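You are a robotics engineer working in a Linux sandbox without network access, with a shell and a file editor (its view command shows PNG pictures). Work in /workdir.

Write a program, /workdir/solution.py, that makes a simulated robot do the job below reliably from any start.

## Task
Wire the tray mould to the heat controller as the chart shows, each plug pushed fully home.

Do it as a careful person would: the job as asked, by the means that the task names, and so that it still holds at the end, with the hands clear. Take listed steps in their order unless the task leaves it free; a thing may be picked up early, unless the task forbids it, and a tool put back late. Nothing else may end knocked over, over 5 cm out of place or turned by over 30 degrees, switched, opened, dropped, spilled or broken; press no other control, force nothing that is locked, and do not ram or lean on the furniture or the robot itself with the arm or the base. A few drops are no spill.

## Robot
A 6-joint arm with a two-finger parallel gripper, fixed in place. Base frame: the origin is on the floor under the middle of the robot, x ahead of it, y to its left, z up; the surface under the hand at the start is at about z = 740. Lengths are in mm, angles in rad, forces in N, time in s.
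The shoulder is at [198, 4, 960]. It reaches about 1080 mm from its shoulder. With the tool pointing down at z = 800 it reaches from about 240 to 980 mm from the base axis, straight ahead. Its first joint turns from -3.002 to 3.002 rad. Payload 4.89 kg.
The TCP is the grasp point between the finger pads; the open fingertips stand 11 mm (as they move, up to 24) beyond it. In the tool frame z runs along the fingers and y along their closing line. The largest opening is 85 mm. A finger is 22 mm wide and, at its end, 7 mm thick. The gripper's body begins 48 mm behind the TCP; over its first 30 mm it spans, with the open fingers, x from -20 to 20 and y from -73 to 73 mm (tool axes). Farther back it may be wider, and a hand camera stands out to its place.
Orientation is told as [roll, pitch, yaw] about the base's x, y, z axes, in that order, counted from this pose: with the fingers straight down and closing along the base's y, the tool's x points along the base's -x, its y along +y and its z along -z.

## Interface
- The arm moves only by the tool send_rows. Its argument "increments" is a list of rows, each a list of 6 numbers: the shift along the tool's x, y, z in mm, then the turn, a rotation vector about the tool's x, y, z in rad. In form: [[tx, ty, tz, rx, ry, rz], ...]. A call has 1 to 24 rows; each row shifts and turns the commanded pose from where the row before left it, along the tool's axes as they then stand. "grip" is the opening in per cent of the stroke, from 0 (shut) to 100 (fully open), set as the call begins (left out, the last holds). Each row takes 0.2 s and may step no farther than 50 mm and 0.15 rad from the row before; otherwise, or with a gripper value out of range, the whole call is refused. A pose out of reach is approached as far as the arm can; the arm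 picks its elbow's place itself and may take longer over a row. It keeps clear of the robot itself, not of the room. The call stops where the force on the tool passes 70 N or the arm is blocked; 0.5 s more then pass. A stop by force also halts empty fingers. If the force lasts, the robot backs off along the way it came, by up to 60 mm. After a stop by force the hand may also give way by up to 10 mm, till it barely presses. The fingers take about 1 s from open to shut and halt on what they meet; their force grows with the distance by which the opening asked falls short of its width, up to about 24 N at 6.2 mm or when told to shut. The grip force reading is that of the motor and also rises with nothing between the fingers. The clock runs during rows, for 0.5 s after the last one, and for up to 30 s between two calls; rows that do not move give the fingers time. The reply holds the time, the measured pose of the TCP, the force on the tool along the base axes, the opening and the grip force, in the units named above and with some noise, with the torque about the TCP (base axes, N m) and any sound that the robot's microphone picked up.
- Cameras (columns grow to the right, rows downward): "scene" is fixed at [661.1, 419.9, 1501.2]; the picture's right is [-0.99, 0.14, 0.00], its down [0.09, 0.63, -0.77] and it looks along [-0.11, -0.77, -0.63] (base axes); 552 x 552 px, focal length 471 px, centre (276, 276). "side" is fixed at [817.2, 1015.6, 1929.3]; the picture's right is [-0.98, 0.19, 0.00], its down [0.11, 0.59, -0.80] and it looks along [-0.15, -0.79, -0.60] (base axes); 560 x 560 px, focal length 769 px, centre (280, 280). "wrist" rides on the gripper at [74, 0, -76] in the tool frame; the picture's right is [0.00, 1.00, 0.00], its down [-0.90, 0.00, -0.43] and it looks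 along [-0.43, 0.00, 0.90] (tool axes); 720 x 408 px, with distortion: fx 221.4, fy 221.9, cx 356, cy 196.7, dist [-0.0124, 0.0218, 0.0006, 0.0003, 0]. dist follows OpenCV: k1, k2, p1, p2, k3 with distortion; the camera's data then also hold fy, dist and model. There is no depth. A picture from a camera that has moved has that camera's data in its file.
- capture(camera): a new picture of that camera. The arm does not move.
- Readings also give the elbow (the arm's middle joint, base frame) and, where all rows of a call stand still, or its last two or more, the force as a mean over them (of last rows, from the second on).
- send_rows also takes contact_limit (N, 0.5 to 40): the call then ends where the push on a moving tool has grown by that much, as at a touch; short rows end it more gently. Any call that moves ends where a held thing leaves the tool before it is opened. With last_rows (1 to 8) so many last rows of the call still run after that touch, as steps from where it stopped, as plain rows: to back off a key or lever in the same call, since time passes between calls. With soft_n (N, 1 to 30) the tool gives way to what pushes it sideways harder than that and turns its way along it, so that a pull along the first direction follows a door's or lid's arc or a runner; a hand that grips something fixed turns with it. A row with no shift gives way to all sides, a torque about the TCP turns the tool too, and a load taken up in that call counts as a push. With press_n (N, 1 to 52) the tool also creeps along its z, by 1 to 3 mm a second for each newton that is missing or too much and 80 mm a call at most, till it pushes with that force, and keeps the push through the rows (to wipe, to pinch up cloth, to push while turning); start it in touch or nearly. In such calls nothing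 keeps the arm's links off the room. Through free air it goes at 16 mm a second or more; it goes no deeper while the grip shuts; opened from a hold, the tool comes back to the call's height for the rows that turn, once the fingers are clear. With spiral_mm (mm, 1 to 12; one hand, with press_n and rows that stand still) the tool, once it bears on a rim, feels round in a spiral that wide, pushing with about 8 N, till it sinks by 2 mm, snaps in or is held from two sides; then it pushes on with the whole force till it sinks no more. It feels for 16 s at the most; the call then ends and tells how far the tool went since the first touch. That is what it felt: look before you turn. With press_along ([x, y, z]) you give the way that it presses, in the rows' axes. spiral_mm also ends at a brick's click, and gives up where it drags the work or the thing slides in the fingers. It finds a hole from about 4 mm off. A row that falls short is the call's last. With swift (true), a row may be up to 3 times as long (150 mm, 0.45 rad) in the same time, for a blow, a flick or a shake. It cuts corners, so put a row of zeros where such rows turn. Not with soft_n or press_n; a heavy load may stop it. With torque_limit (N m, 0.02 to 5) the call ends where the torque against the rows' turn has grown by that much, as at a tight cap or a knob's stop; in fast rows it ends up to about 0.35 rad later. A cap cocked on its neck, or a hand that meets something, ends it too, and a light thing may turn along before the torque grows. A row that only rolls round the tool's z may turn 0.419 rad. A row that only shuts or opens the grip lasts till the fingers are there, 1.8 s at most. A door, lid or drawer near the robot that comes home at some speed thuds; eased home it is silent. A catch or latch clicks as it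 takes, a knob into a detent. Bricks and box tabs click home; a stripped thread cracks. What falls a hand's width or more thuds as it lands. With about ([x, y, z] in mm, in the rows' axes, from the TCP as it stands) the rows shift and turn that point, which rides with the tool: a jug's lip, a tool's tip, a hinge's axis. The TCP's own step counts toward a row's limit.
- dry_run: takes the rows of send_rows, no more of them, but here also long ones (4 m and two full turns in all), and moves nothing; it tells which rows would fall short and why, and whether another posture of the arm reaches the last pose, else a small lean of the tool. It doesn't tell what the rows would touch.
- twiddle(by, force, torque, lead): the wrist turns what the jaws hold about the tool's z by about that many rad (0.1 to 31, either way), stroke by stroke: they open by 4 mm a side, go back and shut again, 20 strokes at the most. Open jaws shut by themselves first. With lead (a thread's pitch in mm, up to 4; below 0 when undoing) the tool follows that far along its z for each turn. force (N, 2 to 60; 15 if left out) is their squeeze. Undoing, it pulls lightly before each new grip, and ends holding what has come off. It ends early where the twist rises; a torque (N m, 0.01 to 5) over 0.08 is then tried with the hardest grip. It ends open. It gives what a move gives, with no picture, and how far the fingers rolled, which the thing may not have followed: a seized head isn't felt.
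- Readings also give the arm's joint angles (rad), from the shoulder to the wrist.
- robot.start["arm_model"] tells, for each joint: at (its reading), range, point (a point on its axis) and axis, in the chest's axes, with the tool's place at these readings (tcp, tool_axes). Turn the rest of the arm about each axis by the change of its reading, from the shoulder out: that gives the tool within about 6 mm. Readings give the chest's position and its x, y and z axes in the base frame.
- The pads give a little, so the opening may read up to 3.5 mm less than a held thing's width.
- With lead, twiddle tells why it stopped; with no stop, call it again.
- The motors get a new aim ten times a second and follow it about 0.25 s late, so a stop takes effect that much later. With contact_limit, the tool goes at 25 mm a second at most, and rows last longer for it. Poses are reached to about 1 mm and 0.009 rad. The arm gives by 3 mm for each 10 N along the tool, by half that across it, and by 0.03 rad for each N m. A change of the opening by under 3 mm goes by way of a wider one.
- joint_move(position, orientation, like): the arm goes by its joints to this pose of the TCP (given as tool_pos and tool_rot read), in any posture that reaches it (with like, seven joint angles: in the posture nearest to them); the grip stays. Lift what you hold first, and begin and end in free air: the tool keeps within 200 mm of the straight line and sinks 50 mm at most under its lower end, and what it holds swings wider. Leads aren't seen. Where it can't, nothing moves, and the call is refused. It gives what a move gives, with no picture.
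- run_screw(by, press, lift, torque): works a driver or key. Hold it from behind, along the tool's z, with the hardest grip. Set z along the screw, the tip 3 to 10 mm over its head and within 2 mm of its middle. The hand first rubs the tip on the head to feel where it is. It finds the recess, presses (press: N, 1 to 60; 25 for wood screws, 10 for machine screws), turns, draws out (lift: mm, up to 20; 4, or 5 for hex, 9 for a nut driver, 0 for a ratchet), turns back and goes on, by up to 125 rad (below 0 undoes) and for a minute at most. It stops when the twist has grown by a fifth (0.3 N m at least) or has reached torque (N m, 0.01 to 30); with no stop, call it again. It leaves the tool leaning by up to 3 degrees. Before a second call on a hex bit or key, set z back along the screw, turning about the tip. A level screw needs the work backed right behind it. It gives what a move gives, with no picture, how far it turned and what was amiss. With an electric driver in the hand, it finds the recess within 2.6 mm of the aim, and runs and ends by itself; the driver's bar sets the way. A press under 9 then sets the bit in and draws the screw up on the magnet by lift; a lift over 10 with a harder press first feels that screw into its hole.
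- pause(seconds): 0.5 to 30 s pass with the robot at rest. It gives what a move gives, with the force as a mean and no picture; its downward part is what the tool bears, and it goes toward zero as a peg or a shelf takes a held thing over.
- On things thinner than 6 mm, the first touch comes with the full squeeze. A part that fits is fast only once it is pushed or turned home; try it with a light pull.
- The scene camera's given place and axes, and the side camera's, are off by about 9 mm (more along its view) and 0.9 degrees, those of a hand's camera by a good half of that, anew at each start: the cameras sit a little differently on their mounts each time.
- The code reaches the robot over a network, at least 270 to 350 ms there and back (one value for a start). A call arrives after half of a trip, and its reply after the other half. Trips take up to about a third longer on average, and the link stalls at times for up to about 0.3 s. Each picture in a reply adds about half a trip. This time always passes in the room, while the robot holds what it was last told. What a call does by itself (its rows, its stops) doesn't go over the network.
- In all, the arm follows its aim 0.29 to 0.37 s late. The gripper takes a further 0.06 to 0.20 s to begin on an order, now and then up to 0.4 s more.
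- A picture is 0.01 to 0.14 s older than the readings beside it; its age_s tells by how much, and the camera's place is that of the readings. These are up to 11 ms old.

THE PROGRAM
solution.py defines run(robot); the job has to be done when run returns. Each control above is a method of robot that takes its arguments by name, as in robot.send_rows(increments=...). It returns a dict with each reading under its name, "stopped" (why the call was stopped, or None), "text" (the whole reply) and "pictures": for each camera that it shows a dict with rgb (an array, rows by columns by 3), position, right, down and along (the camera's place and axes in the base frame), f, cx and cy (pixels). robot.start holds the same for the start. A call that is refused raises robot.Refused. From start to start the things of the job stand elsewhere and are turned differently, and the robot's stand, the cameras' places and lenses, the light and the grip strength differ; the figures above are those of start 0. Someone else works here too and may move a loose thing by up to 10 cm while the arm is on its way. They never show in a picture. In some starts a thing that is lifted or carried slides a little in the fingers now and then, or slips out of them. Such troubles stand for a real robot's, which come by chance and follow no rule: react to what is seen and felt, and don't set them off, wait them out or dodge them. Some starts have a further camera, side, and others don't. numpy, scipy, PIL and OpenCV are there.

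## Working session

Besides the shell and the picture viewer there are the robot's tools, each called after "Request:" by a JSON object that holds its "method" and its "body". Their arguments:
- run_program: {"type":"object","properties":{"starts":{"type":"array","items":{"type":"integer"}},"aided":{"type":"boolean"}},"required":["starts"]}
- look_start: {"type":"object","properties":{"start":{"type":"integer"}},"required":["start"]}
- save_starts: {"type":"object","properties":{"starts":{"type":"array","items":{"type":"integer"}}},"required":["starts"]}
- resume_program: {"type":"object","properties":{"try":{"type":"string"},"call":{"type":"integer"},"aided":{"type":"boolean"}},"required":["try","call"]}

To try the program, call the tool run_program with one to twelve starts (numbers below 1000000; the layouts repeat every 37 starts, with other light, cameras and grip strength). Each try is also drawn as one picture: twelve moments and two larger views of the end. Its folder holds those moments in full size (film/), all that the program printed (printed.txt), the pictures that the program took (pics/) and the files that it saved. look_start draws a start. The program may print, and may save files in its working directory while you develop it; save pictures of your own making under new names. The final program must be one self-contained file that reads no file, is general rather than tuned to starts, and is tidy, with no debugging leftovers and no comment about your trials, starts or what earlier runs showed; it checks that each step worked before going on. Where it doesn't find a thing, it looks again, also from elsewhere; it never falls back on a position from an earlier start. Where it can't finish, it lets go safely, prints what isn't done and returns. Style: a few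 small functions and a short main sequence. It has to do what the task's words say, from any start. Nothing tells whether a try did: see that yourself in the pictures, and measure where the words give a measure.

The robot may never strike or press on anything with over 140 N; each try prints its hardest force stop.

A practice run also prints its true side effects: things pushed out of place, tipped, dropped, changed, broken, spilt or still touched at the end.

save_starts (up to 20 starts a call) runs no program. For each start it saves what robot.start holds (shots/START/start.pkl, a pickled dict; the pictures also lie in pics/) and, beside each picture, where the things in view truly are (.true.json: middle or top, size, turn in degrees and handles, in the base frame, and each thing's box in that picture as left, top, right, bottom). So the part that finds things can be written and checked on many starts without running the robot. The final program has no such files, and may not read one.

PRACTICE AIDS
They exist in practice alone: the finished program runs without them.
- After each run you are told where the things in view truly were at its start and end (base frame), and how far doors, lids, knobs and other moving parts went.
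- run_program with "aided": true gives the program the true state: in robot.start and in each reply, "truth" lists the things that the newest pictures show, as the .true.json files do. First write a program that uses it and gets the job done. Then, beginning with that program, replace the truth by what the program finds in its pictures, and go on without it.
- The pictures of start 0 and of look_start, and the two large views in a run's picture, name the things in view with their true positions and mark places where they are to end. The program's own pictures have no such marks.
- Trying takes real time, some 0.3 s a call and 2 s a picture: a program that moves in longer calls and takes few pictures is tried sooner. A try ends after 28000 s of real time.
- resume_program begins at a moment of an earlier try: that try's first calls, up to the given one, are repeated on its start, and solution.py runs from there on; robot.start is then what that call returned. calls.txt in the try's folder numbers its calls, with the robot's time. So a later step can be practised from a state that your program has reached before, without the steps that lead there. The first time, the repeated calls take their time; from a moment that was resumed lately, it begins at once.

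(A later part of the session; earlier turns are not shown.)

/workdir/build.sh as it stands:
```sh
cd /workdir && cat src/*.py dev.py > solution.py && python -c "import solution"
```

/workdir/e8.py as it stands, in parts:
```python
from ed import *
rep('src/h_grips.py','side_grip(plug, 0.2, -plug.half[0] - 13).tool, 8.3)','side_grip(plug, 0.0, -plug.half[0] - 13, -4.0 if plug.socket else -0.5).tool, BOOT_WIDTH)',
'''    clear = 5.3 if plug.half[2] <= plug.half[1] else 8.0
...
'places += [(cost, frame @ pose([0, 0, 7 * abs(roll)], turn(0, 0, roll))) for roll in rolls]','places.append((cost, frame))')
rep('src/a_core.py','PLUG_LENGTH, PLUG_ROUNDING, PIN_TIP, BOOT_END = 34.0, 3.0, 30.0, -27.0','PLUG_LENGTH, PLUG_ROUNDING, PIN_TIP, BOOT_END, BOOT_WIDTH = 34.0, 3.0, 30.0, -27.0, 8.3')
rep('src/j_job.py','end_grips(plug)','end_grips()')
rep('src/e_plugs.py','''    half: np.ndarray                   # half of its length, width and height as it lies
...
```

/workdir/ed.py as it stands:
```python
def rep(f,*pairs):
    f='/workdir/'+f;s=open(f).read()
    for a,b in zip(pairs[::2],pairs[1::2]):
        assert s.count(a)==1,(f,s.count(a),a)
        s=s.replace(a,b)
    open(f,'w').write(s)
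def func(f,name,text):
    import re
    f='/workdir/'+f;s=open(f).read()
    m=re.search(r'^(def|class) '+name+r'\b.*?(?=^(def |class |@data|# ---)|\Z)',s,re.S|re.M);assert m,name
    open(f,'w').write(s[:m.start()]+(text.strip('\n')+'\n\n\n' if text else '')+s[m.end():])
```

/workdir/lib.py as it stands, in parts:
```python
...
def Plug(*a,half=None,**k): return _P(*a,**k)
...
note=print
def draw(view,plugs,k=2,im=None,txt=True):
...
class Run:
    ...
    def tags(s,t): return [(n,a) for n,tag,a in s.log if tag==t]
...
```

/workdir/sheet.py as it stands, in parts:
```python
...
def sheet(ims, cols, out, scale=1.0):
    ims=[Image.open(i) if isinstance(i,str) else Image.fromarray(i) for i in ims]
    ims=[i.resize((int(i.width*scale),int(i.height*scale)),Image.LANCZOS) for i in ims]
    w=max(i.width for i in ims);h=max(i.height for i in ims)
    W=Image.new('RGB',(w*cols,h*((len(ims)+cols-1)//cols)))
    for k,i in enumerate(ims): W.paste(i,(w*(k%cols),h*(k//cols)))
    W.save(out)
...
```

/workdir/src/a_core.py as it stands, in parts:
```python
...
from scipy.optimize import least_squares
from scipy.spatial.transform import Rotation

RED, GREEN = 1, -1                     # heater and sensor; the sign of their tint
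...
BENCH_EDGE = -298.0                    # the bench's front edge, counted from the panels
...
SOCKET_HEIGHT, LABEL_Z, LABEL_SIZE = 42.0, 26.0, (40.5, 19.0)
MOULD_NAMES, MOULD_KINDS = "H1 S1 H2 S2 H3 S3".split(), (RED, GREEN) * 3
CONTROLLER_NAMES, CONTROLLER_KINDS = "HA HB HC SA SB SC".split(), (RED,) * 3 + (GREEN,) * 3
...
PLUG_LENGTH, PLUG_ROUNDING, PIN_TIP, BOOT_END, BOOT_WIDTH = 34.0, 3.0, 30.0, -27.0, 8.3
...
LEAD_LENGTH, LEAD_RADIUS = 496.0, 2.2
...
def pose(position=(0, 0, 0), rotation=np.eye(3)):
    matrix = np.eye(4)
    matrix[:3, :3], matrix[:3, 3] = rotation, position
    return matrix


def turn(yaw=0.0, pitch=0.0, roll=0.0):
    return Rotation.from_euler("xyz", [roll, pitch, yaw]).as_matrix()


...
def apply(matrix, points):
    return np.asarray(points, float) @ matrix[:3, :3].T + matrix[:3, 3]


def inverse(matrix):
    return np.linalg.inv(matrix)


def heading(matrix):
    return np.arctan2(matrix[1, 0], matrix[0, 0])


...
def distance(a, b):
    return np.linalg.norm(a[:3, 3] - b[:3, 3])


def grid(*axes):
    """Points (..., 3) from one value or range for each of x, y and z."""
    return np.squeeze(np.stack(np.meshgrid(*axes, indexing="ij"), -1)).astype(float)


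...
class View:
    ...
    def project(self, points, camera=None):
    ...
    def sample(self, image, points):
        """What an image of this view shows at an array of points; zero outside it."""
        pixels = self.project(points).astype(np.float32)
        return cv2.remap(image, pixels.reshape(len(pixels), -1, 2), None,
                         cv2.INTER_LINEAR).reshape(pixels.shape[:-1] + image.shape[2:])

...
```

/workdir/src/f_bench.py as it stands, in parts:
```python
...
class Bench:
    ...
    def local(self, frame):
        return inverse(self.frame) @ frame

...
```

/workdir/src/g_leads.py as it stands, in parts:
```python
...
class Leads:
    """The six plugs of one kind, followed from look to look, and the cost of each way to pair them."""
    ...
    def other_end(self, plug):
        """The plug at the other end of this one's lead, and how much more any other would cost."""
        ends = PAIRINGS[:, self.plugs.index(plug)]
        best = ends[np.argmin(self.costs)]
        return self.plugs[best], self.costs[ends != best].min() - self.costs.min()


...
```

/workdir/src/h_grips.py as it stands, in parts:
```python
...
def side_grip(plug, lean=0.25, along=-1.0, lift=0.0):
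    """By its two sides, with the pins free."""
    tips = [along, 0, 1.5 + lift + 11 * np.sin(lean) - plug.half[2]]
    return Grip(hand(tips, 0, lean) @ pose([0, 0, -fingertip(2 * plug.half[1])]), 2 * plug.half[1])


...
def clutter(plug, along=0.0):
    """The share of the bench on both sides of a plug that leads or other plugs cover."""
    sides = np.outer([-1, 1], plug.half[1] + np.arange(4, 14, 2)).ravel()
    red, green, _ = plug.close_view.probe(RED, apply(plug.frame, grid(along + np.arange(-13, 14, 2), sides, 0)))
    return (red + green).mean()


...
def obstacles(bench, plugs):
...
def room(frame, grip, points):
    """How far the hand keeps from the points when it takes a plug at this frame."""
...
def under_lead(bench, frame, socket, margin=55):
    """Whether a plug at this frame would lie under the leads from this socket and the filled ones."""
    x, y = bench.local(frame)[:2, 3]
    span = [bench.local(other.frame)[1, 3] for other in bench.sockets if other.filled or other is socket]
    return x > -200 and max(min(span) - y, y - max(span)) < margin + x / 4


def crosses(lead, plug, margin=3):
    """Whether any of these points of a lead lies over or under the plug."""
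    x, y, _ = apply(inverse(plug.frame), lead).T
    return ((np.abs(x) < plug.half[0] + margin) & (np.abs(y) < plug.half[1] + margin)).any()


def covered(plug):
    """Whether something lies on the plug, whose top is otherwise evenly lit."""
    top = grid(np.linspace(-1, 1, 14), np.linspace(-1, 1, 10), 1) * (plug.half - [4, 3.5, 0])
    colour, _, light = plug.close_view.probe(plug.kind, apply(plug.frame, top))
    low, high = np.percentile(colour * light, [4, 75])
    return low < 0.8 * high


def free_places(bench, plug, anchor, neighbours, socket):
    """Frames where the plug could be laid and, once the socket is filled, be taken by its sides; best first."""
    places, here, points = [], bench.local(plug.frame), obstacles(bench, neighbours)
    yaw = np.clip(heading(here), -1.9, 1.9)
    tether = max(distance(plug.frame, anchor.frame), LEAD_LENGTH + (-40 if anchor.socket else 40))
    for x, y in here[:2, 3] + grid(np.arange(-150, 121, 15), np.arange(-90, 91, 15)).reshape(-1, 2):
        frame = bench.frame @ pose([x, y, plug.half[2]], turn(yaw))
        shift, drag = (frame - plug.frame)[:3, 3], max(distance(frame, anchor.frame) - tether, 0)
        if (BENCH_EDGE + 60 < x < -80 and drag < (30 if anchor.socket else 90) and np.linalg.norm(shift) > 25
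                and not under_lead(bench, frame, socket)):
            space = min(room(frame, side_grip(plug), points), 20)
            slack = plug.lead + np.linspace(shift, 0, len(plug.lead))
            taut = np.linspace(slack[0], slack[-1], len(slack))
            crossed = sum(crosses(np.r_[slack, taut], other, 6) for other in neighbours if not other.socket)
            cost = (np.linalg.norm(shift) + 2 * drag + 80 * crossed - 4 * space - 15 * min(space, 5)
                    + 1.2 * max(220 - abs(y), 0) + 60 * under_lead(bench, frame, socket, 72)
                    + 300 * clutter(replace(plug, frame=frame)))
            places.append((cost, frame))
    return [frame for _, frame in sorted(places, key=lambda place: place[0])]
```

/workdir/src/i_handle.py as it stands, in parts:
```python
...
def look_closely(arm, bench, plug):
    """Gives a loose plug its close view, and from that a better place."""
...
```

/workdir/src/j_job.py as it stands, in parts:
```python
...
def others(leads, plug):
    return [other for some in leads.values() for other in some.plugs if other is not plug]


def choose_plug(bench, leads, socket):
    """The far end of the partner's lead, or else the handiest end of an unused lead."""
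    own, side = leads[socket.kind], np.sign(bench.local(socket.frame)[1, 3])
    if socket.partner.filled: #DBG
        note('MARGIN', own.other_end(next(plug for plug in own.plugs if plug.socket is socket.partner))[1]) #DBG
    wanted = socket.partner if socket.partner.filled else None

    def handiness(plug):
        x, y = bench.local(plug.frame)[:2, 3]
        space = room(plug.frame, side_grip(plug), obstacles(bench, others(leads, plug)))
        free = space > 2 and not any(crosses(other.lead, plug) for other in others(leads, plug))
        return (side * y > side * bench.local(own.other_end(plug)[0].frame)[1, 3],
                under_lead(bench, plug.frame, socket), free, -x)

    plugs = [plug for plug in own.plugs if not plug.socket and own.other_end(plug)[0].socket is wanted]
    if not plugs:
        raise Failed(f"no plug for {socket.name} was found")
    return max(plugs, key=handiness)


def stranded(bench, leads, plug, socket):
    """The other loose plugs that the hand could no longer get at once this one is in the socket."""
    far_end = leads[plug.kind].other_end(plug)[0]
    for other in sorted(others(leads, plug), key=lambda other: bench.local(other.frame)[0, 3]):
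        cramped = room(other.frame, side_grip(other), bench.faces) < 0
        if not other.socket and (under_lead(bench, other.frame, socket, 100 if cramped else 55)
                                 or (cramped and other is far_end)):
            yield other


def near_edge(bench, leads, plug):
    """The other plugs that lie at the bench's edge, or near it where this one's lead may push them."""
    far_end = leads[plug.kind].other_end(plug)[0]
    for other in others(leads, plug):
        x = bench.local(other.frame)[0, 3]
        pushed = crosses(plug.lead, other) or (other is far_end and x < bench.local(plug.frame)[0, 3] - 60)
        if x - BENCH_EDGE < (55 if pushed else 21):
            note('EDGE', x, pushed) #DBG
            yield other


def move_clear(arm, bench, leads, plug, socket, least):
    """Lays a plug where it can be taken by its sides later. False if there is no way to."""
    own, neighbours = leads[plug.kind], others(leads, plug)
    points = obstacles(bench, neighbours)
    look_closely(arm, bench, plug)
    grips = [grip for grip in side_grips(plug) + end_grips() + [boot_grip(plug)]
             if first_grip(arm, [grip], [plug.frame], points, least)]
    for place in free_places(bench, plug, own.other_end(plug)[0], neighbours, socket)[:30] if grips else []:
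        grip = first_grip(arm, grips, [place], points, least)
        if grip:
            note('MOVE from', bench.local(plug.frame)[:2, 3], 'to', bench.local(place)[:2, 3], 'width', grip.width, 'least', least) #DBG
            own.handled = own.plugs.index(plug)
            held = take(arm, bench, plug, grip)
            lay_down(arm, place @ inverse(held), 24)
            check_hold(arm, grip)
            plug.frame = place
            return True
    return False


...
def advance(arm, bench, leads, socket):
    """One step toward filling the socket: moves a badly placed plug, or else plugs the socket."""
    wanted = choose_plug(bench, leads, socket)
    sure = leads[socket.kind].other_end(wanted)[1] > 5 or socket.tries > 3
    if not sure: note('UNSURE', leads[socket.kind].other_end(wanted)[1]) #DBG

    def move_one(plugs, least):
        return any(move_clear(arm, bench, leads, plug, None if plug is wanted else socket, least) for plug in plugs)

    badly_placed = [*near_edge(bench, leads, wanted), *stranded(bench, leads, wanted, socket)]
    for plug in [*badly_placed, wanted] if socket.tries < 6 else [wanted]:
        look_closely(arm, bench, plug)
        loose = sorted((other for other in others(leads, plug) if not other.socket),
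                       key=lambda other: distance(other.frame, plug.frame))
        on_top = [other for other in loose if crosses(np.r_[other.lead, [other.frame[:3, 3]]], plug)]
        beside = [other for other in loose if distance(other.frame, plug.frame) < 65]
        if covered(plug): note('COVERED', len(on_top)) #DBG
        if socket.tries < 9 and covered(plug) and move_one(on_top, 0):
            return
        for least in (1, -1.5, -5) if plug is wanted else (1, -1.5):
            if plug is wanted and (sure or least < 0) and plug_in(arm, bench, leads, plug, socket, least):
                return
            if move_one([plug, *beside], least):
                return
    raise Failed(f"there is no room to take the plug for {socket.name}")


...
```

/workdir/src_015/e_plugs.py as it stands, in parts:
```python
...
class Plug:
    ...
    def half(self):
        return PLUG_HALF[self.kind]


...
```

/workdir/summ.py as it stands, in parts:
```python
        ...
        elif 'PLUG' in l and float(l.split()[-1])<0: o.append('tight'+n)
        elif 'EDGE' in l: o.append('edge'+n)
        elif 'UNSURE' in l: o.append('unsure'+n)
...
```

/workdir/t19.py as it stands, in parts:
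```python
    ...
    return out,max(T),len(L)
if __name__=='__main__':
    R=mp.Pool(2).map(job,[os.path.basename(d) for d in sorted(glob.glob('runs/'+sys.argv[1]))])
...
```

View /workdir/v/f105.png

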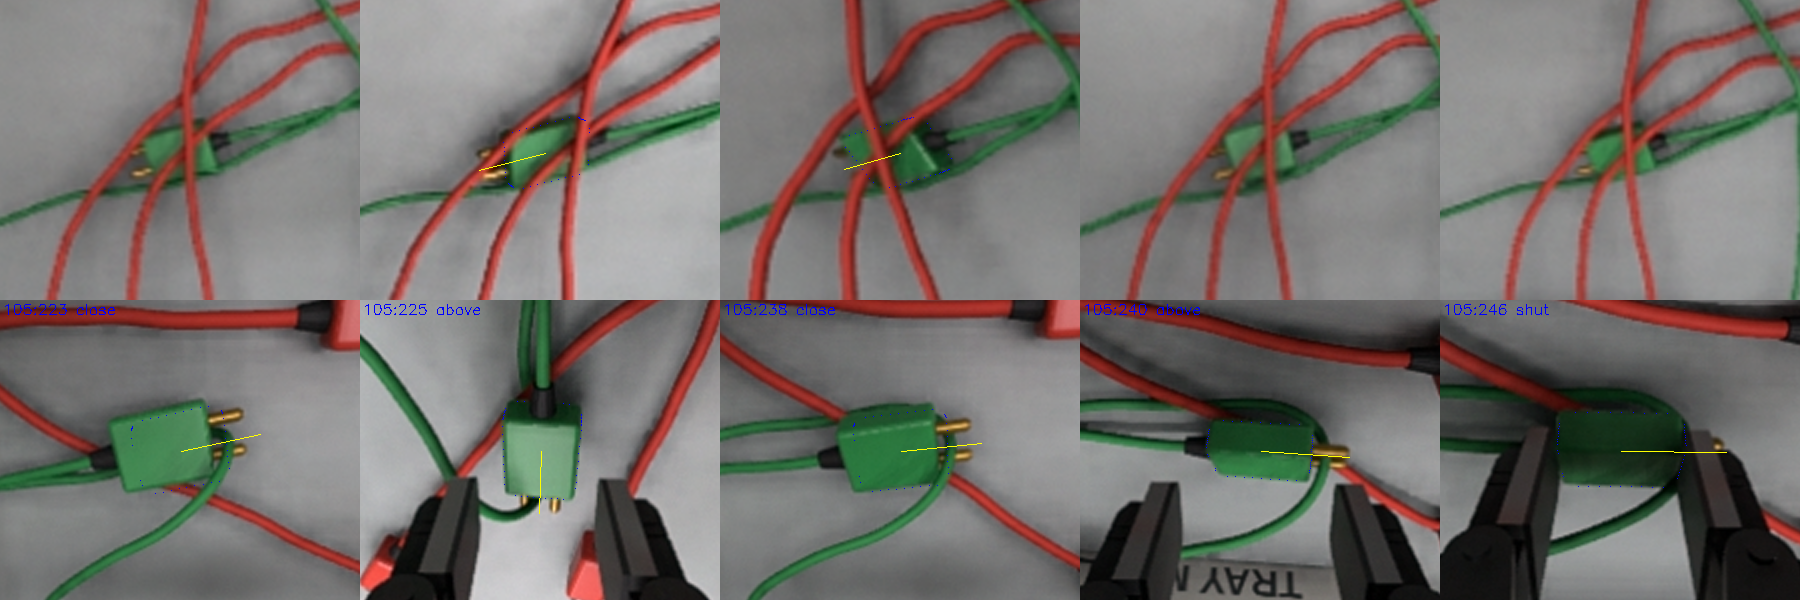

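```bash
cd /workdir && python - <<'E'
from ed import *
rep('src/h_grips.py','return x > -200 and max(','return x > -145 - margin and max(',
'''def covered(plug):''','''def lies_on(other, plug, length=0):
    """Whether the other plug, or this length of its lead, seems to lie on top of the plug's lead."""
    view, count = plug.overview, int(len(other.lead) * length / (LEAD_LENGTH / 2))
    spine = np.r_[apply(other.frame, grid(np.arange(PIN_TIP, BOOT_END, -8), 0, 0)), other.lead[:count]]
    lead, spine = (ndimage.zoom(points, (6, 1), order=1, mode="nearest") for points in (plug.lead, spine))
    met = np.linalg.norm(view.project(lead)[:, None] - view.project(spine), axis=2).min(1) < 1.5
    return not other.socket and (met & (other.kind * view.sample(view.tint, lead) > -0.03)).any()


def covered(plug):''',
'''            cost = (np.linalg.norm(shift) + 2 * drag + 80 * crossed - 4 * space - 15 * min(space, 5)
                    + 1.2 * max(220 - abs(y), 0) + 60 * under_lead(bench, frame, socket, 72)
                    + 300 * clutter(replace(plug, frame=frame)))
''','''            laid = replace(plug, frame=frame)
            touched = sum(crosses(other.lead, laid, margin) for other in neighbours for margin in (3, 14))
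            cost = (np.linalg.norm(shift) + 2 * drag - 4 * space - 15 * min(space, 5)
                    + 80 * crossed + 60 * touched + 300 * clutter(laid) + 60 * under_lead(bench, frame, socket, 72)
                    + 1.2 * max(220 - abs(y), 0) + 1.5 * max(BENCH_EDGE + 115 - x, 0))
''')
func('src/j_job.py','near_edge','''def in_danger(arm, bench, leads, plug):
    """The other plugs that this one's lead would carry off, or that may be pushed over the bench's edge."""
    far_end = leads[plug.kind].other_end(plug)[0]
    for other in others(leads, plug):
        x = bench.local(other.frame)[0, 3]
        if other is far_end:
            margin = 55 if x < bench.local(plug.frame)[0, 3] - 60 else 21
        elif lies_on(other, plug):
            look_closely(arm, bench, other)
            margin = 21 if covered(other) else np.inf
        else:
            margin = 105 if lies_on(other, plug, 130) else 21
        if x - BENCH_EDGE < margin:
            note('EDGE', x, margin) #DBG
            yield other
''')
rep('src/j_job.py','*near_edge(bench, leads, wanted)','*in_danger(arm, bench, leads, wanted)',
'''        free = space > 2 and not any(crosses(other.lead, plug) for other in others(leads, plug))
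''','''        free = space > 2 and not any(crosses(other.lead, plug) for other in others(leads, plug))
        uppermost = not any(lies_on(other, plug, 130) for other in others(leads, plug))
''','free, -x)','free, uppermost, -x)')
rep('summ.py',"o.append('edge'+n)","o.append('edge%s(%s)'%(n,l.split()[-1]))")
E
sh build.sh; cat > t30.py <<'E'
# what the present rules would do in logged states
from lib import *
import lib
def state(r,n):
    S=dict(r.tags('state'))[n];v=r.view(n);leads={};by={s.name:s for s in r.bench.sockets}
    for a,b in zip('H1 S1 H2 S2 H3 S3'.split(),'HB SB HC SC HA SA'.split()): by[a].partner,by[b].partner=by[b],by[a]
    for s in by.values(): s.filled=False
    for k,P,c in zip((RED,GREEN),*S):
        L=leads[k]=Leads();L.costs=c;L.plugs=[Plug(**{**p,'socket':by.get(p['socket'])},overview=v,close_view=v) for p in P]
        for p in L.plugs:
            if p.socket: p.socket.filled=True
    return leads,v,next(s for s in r.bench.sockets if not s.filled)
if __name__=='__main__':
    ims=[]
    for name,n in (('018_start99',38),('018_start99',65),('018_start99',141),('018_start99',170),('018_start105',140),('018_start105',155),('015_start63',65),('018_start108',193),('018_start96',137)):
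        r=Run(name);leads,v,s=state(r,n);w=choose_plug(r.bench,leads,s);lib.covered=lambda p:False
        D=list(in_danger(None,r.bench,leads,w))+list(stranded(r.bench,leads,w,s));P=[w]
        for p in D[:1]: P+=[replace(p,frame=f) for f in free_places(r.bench,p,leads[p.kind].other_end(p)[0],others(leads,p),s)[:1]]
        print(name,n,s.name,[r.bench.local(p.frame)[:2,3].round() for p in P],[r.bench.local(p.frame)[:2,3].round() for p in D])
        ims.append(draw(v,P,1,txt=False)[20:250,90:630])
    sheet(ims,3,'v/plan.png')
E
python t30.py
```

```text
018_start99 38 S3 [array([-205.,  286.])] []
018_start99 65 HA [array([-120., -339.])] []
018_start99 141 S2 [array([-127.,  287.])] []
EDGE -241.3182182738807 105
018_start99 170 HC [array([-190., -334.]), array([-151., -234.])] [array([-241., -219.])]
018_start105 140 S2 [array([-95., 353.]), array([-198.,  171.])] [array([-63., 186.])]
018_start105 155 S2 [array([-96., 343.])] []
015_start63 65 HA [array([-169., -285.])] []
018_start108 193 HC [array([-123., -316.])] []
018_start96 137 HB [array([-144., -323.])] []
```

View /workdir/v/plan.png

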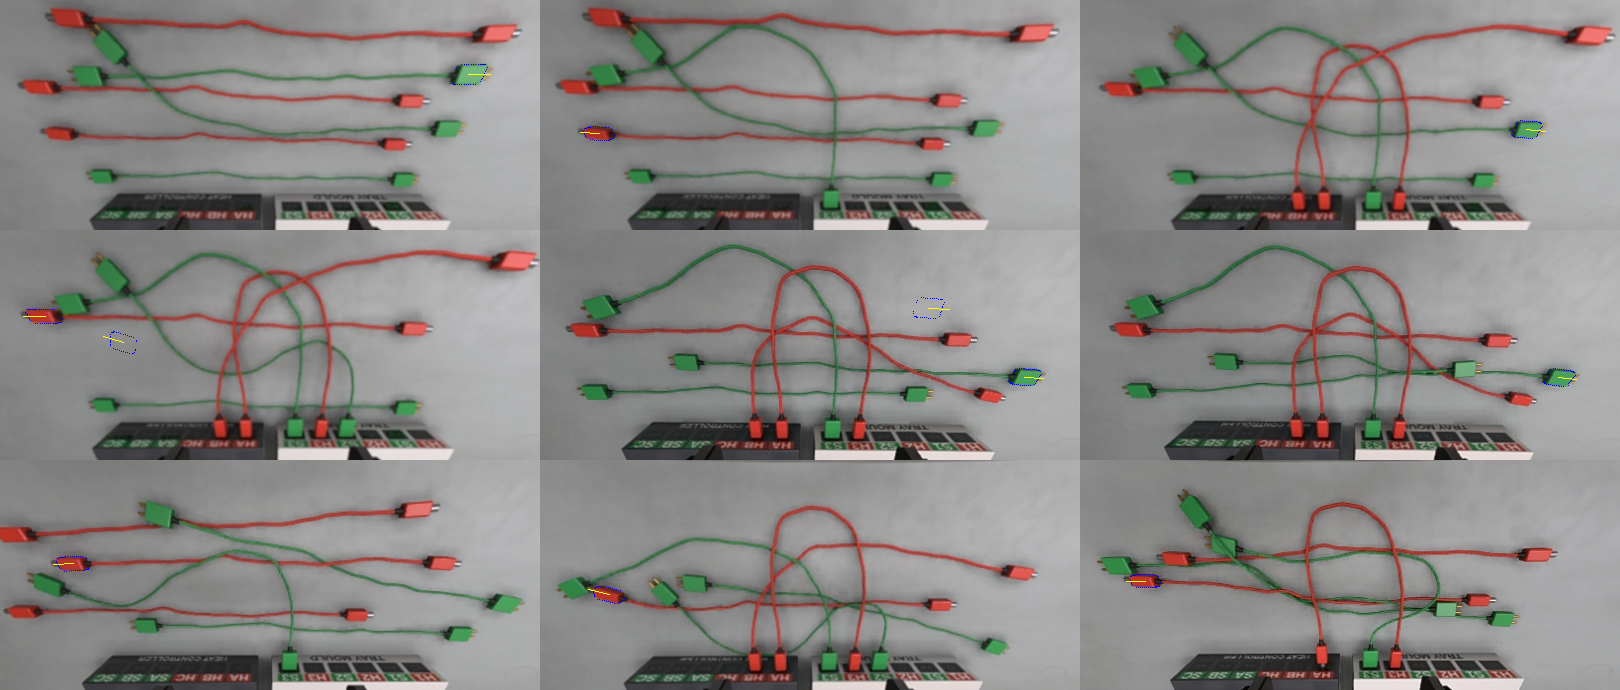

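```bash
cd /workdir && python - <<'E'
from ed import *
func('src/h_grips.py','crosses','''def within(points, plug, margin=3):
    """Which of the points lie over or under the plug."""
    return (np.abs(apply(inverse(plug.frame), points)) < plug.half + margin)[:, :2].all(1)
''')
func('src/h_grips.py','lies_on','''def lies_on(other, plug, length=0):
    """Whether the other plug, or this length of its lead, seems to lie on top of the plug's lead."""
    view = plug.overview
    lead, tail = (ndimage.zoom(points, (6, 1), order=1, mode="nearest") for points in (plug.lead, other.lead))
    tail = tail[:1 + int(len(tail) * length / (LEAD_LENGTH / 2))]
    met = within(lead, other) | (cdist(view.project(lead), view.project(tail)).min(1) < 1.5)
    return not other.socket and (met & (other.kind * view.sample(view.tint, lead) > -0.03)).any()
''')
rep('src/a_core.py','from scipy.spatial.transform','from scipy.spatial.distance import cdist\nfrom scipy.spatial.transform')
func('src/h_grips.py','free_places','''def tangle_cost(plug, laid, neighbours):
    """How much the plug and its lead would lie on or across the others, were it laid down like this."""
    way = np.linspace(laid.frame[:3, 3], plug.frame[:3, 3], len(plug.lead))
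    slack = plug.lead + way - way[-1]
    lead = np.r_[slack, np.linspace(slack[0], slack[-1], len(slack))]
    loose = [other for other in neighbours if not other.socket]
    return (80 * sum(within(lead, other, 6).any() for other in loose)
            + 25 * sum(cdist(way[:, :2], other.lead[:, :2]).min() < 5 for other in loose)
            + 60 * sum(within(other.lead, laid, margin).any() for other in neighbours for margin in (3, 10))
            + 300 * clutter(laid))


def free_places(bench, plug, anchor, neighbours, socket):
    """Frames where the plug could be laid and, once the socket is filled, be taken by its sides; best first."""
    places, here, points = [], bench.local(plug.frame), obstacles(bench, neighbours)
    yaw = np.clip(heading(here), -1.75, 1.75)
    tether = max(distance(plug.frame, anchor.frame), LEAD_LENGTH + (-40 if anchor.socket else 40))
    for x, y in here[:2, 3] + grid(np.arange(-150, 151, 10), np.arange(-90, 91, 15)).reshape(-1, 2):
        frame = bench.frame @ pose([x, y, plug.half[2]], turn(yaw))
        shift, drag = distance(frame, plug.frame), max(distance(frame, anchor.frame) - tether, 0)
        if (BENCH_EDGE + 60 < x < -80 and drag < (30 if anchor.socket else 90) and shift > 25
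                and not under_lead(bench, frame, socket)):
            space = min(room(frame, side_grip(plug), points), 20)
            cost = (shift + 2 * drag - 4 * space - 15 * min(space, 5) + 60 * under_lead(bench, frame, socket, 72)
                    + 1.2 * max(220 - abs(y), 0) + 1.5 * max(BENCH_EDGE + 115 - x, 0)
                    + tangle_cost(plug, replace(plug, frame=frame), neighbours))
            places.append((cost, frame))
    return [frame for _, frame in sorted(places, key=lambda place: place[0])]
''')
rep('src/j_job.py','crosses(other.lead, plug) for','within(other.lead, plug).any() for',
'crosses(np.r_[other.lead, [other.frame[:3, 3]]], plug)]','within(np.r_[other.lead, [other.frame[:3, 3]]], plug).any()]',
'''                under_lead(bench, plug.frame, socket), free,''','''                cut_off(bench, plug, socket), free,''',
'''def choose_plug(''','''def cramped(bench, plug):
    """Whether the plug lies too near a panel to be taken by its sides."""
    return room(plug.frame, side_grip(plug), bench.faces) < 0


def cut_off(bench, plug, socket):
    """Whether the hand could no longer get at the plug once the socket is filled."""
    return under_lead(bench, plug.frame, socket, 100 if cramped(bench, plug) else 55)


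def choose_plug(''',
'''        cramped = room(other.frame, side_grip(other), bench.faces) < 0
        if not other.socket and (under_lead(bench, other.frame, socket, 100 if cramped else 55)
                                 or (cramped and other is far_end)):
''','''        if not other.socket and (cut_off(bench, other, socket) or (other is far_end and cramped(bench, other))):
''','[:30] if grips','[:45] if grips')
E
grep -n "crosses" src/*.py; sh build.sh; time python t30.py
```

```text
018_start99 38 S3 [array([-205.,  286.])] []
018_start99 65 HA [array([-120., -339.])] []
018_start99 141 S2 [array([-127.,  287.])] []
EDGE -241.3182182738807 105
018_start99 170 HC [array([-190., -334.]), array([-161., -234.])] [array([-241., -219.])]
018_start105 140 S2 [array([-63., 186.])] []
EDGE -108.94001290297786 inf
018_start105 155 S2 [array([-96., 343.]), array([-189.,  158.])] [array([-109.,  188.])]
015_start63 65 HA [array([-169., -285.])] []
018_start108 193 HC [array([-123., -316.])] []
018_start96 137 HB [array([-144., -323.])] []
real	0m2.297s
user	0m2.328s
sys	0m0.099s
```

View /workdir/v/plan.png

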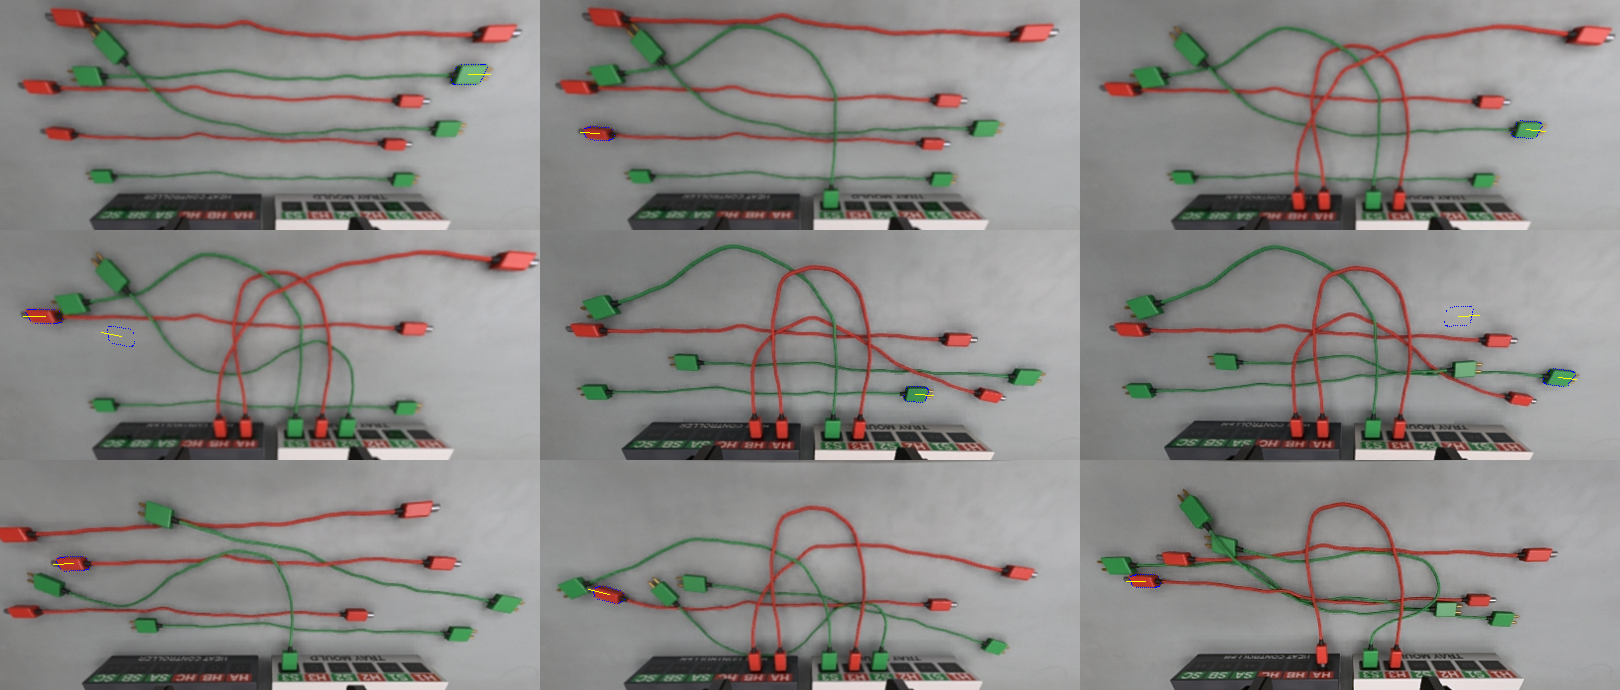

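```bash
cd /workdir && sh build.sh && wc -l solution.py src/*.py && python -c "import solution" && ls
```

```text
  1293 solution.py
   170 src/a_core.py
    93 src/b_arm.py
   106 src/c_panels.py
    64 src/d_chart.py
   134 src/e_plugs.py
    99 src/f_bench.py
   129 src/g_leads.py
   128 src/h_grips.py
   155 src/i_handle.py
   170 src/j_job.py
  2541 total
base.py
build.sh
cal.pkl
dev.py
e1.py
e2.py
e3.py
e4.py
e5.py
e6.py
e7.py
e8.py
e9.py
ed.py
exp1.py
final.py
hooks.py
hooks2.py
ins.py
lib.py
mem.py
pair.py
pics
runs
sheet.py
shots
solution.py
src
src_009
src_011
src_015
start0
summ.py
t1.py
t10.py
t11.py
t12.py
t13.py
t14.py
t15.py
t16.py
t17.py
t18.py
t19.py
t2.py
t20.py
t21.py
t22.py
t23.py
t24.py
t25.py
t26.py
t27.py
t28.py
t29.py
t3.py
t30.py
t4.py
t5.py
t6.py
t7.py
t8.py
t9.py
v
```

```bash
cd /workdir && cat src/j_job.py && cat final.py build.sh
```

```text
# ---------------------------------------------------------------- the job

def others(leads, plug):
    return [other for some in leads.values() for other in some.plugs if other is not plug]


def cramped(bench, plug):
    """Whether the plug lies too near a panel to be taken by its sides."""
    return room(plug.frame, side_grip(plug), bench.faces) < 0


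def cut_off(bench, plug, socket):
    """Whether the hand could no longer get at the plug once the socket is filled."""
    return under_lead(bench, plug.frame, socket, 100 if cramped(bench, plug) else 55)


def choose_plug(bench, leads, socket):
    """The far end of the partner's lead, or else the handiest end of an unused lead."""
    own, side = leads[socket.kind], np.sign(bench.local(socket.frame)[1, 3])
    if socket.partner.filled: #DBG
        note('MARGIN', own.other_end(next(plug for plug in own.plugs if plug.socket is socket.partner))[1]) #DBG
    wanted = socket.partner if socket.partner.filled else None

    def handiness(plug):
        x, y = bench.local(plug.frame)[:2, 3]
        space = room(plug.frame, side_grip(plug), obstacles(bench, others(leads, plug)))
        free = space > 2 and not any(within(other.lead, plug).any() for other in others(leads, plug))
        uppermost = not any(lies_on(other, plug, 130) for other in others(leads, plug))
        return (side * y > side * bench.local(own.other_end(plug)[0].frame)[1, 3],
                cut_off(bench, plug, socket), free, uppermost, -x)

    plugs = [plug for plug in own.plugs if not plug.socket and own.other_end(plug)[0].socket is wanted]
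    if not plugs:
        raise Failed(f"no plug for {socket.name} was found")
    return max(plugs, key=handiness)


def stranded(bench, leads, plug, socket):
    """The other loose plugs that the hand could no longer get at once this one is in the socket."""
    far_end = leads[plug.kind].other_end(plug)[0]
    for other in sorted(others(leads, plug), key=lambda other: bench.local(other.frame)[0, 3]):
        if not other.socket and (cut_off(bench, other, socket) or (other is far_end and cramped(bench, other))):
            yield other


def in_danger(arm, bench, leads, plug):
    """The other plugs that this one's lead would carry off, or that may be pushed over the bench's edge."""
    far_end = leads[plug.kind].other_end(plug)[0]
    for other in others(leads, plug):
        x = bench.local(other.frame)[0, 3]
        if other is far_end:
            margin = 55 if x < bench.local(plug.frame)[0, 3] - 60 else 21
        elif lies_on(other, plug):
            look_closely(arm, bench, other)
            margin = 21 if covered(other) else np.inf
        else:
            margin = 105 if lies_on(other, plug, 130) else 21
        if x - BENCH_EDGE < margin:
            note('EDGE', x, margin) #DBG
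            yield other


def move_clear(arm, bench, leads, plug, socket, least):
    """Lays a plug where it can be taken by its sides later. False if there is no way to."""
    own, neighbours = leads[plug.kind], others(leads, plug)
    points = obstacles(bench, neighbours)
    look_closely(arm, bench, plug)
    grips = [grip for grip in side_grips(plug) + end_grips() + [boot_grip(plug)]
             if first_grip(arm, [grip], [plug.frame], points, least)]
    for place in free_places(bench, plug, own.other_end(plug)[0], neighbours, socket)[:45] if grips else []:
        grip = first_grip(arm, grips, [place], points, least)
        if grip:
            note('MOVE from', bench.local(plug.frame)[:2, 3], 'to', bench.local(place)[:2, 3], 'width', grip.width, 'least', least) #DBG
            own.handled = own.plugs.index(plug)
            held = take(arm, bench, plug, grip)
            lay_down(arm, place @ inverse(held), 24)
            check_hold(arm, grip)
            plug.frame = place
            return True
    return False


def plug_in(arm, bench, leads, plug, socket, least):
    """Takes the plug by its sides and pushes it into the socket. False if there is no room to."""
    grip = first_grip(arm, side_grips(plug), [plug.frame, socket.frame @ pose([-3, 0, 0])],
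                      obstacles(bench, others(leads, plug)), least)
    if not grip:
        return False
    note('PLUG', socket.name, least) #DBG
    leads[plug.kind].handled = leads[plug.kind].plugs.index(plug)
    held = take(arm, bench, plug, grip)
    taken = arm.pose
    try:
        arm.move(raised(arm.aim, 70), socket.frame @ pose([-65, 0, 35]) @ inverse(held), step=25)
        check_hold(arm, grip)
        home = insert(arm, socket, plug, grip, held)
    except Failed:
        if arm.reading["gripper_width"] > 3:
            arm.move(pose(-40 * socket.frame[:3, 0]) @ arm.aim, step=10)
            lay_down(arm, taken, 70)
        raise
    plug.frame, plug.socket, socket.filled = socket.frame, socket, True
    if not home:
        release(arm, bench)
        check_seat(arm, bench, socket)
    return True


def advance(arm, bench, leads, socket):
    """One step toward filling the socket: moves a badly placed plug, or else plugs the socket."""
    wanted = choose_plug(bench, leads, socket)
    sure = leads[socket.kind].other_end(wanted)[1] > 5 or socket.tries > 3
    if not sure: note('UNSURE', leads[socket.kind].other_end(wanted)[1]) #DBG

    def move_one(plugs, least):
        return any(move_clear(arm, bench, leads, plug, None if plug is wanted else socket, least) for plug in plugs)

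    badly_placed = [*in_danger(arm, bench, leads, wanted), *stranded(bench, leads, wanted, socket)]
    for plug in [*badly_placed, wanted] if socket.tries < 6 else [wanted]:
        look_closely(arm, bench, plug)
        loose = sorted((other for other in others(leads, plug) if not other.socket),
                       key=lambda other: distance(other.frame, plug.frame))
        on_top = [other for other in loose if within(np.r_[other.lead, [other.frame[:3, 3]]], plug).any()]
        beside = [other for other in loose if distance(other.frame, plug.frame) < 65]
        if covered(plug): note('COVERED', len(on_top)) #DBG
        if socket.tries < 9 and covered(plug) and move_one(on_top, 0):
            return
        for least in (1, -1.5, -5) if plug is wanted else (1, -1.5):
            if plug is wanted and (sure or least < 0) and plug_in(arm, bench, leads, plug, socket, least):
                return
            if move_one([plug, *beside], least):
                return
    raise Failed(f"there is no room to take the plug for {socket.name}")


def wire(arm, bench):
    """Fills the sockets from the middle outward, so that no lead has to go round another."""
    leads, failures = {RED: Leads(), GREEN: Leads()}, 0
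    trouble = "the plugs would not stay where they were put"
    while failures < 8 and max(socket.tries for socket in bench.sockets) < 20:
        try:
            survey(arm, bench, leads)
            socket = next((socket for socket in bench.sockets if not socket.filled), None)
            if not socket:
                for filled in bench.controller[::-1] + bench.mould[::-1]:
                    check_seat(arm, bench, filled)
                return
            note('=====', socket.name) #DBG
            socket.tries += 1
            advance(arm, bench, leads, socket)
            bench.bumps, failures = [], 0
        except Failed as failure:
            note('FAILED', failure) #DBG
            print(f"Looking again, since {failure}.")
            trouble, failures = str(failure), failures + 1
        finally:
            release(arm, bench)
    empty = ", ".join(socket.name for socket in bench.sockets if not socket.filled)
    raise Failed(f"{trouble}; sockets still empty: {empty or 'none'}")


def run(robot):
    arm = Arm(robot)
    try:
        bench, labels = find_bench(arm)
        find_wiring(arm, bench, labels)
        wire(arm, bench)
        print("All six leads are wired as the chart shows.")
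    except Failed as failure:
        print(f"The wiring is not done: {failure}.")
import glob,re,ast
t=''.join(open(f).read() for f in sorted(glob.glob('/workdir/src/*.py')))
t='\n'.join(l for l in t.split('\n') if not l.rstrip().endswith('#DBG'))
t=re.sub(r'\n{4,}','\n\n\n',t).rstrip()+'\n'
open('/workdir/solution.py','w').write(t)
tree=ast.parse(t)
defs=[n.name for n in ast.walk(tree) if isinstance(n,(ast.FunctionDef,ast.ClassDef))]
defs+=[x.id for n in tree.body if isinstance(n,ast.Assign) for tg in n.targets for x in ast.walk(tg) if isinstance(x,ast.Name)]
defs+=[a.asname or a.name for n in tree.body if isinstance(n,(ast.Import,ast.ImportFrom)) for a in n.names]
print('unused',[d for d in defs if len(re.findall(r'\b%s\b'%d,t))<2])
print('lines',t.count('\n'),'long',[(i+1,len(l)) for i,l in enumerate(t.split('\n')) if len(l)>120])
print('dbg',re.findall(r'.*(?:note\(|keep\(|dbg|DBG|truth).*',t))
cd /workdir && cat src/*.py dev.py > solution.py && python -c "import solution"
```

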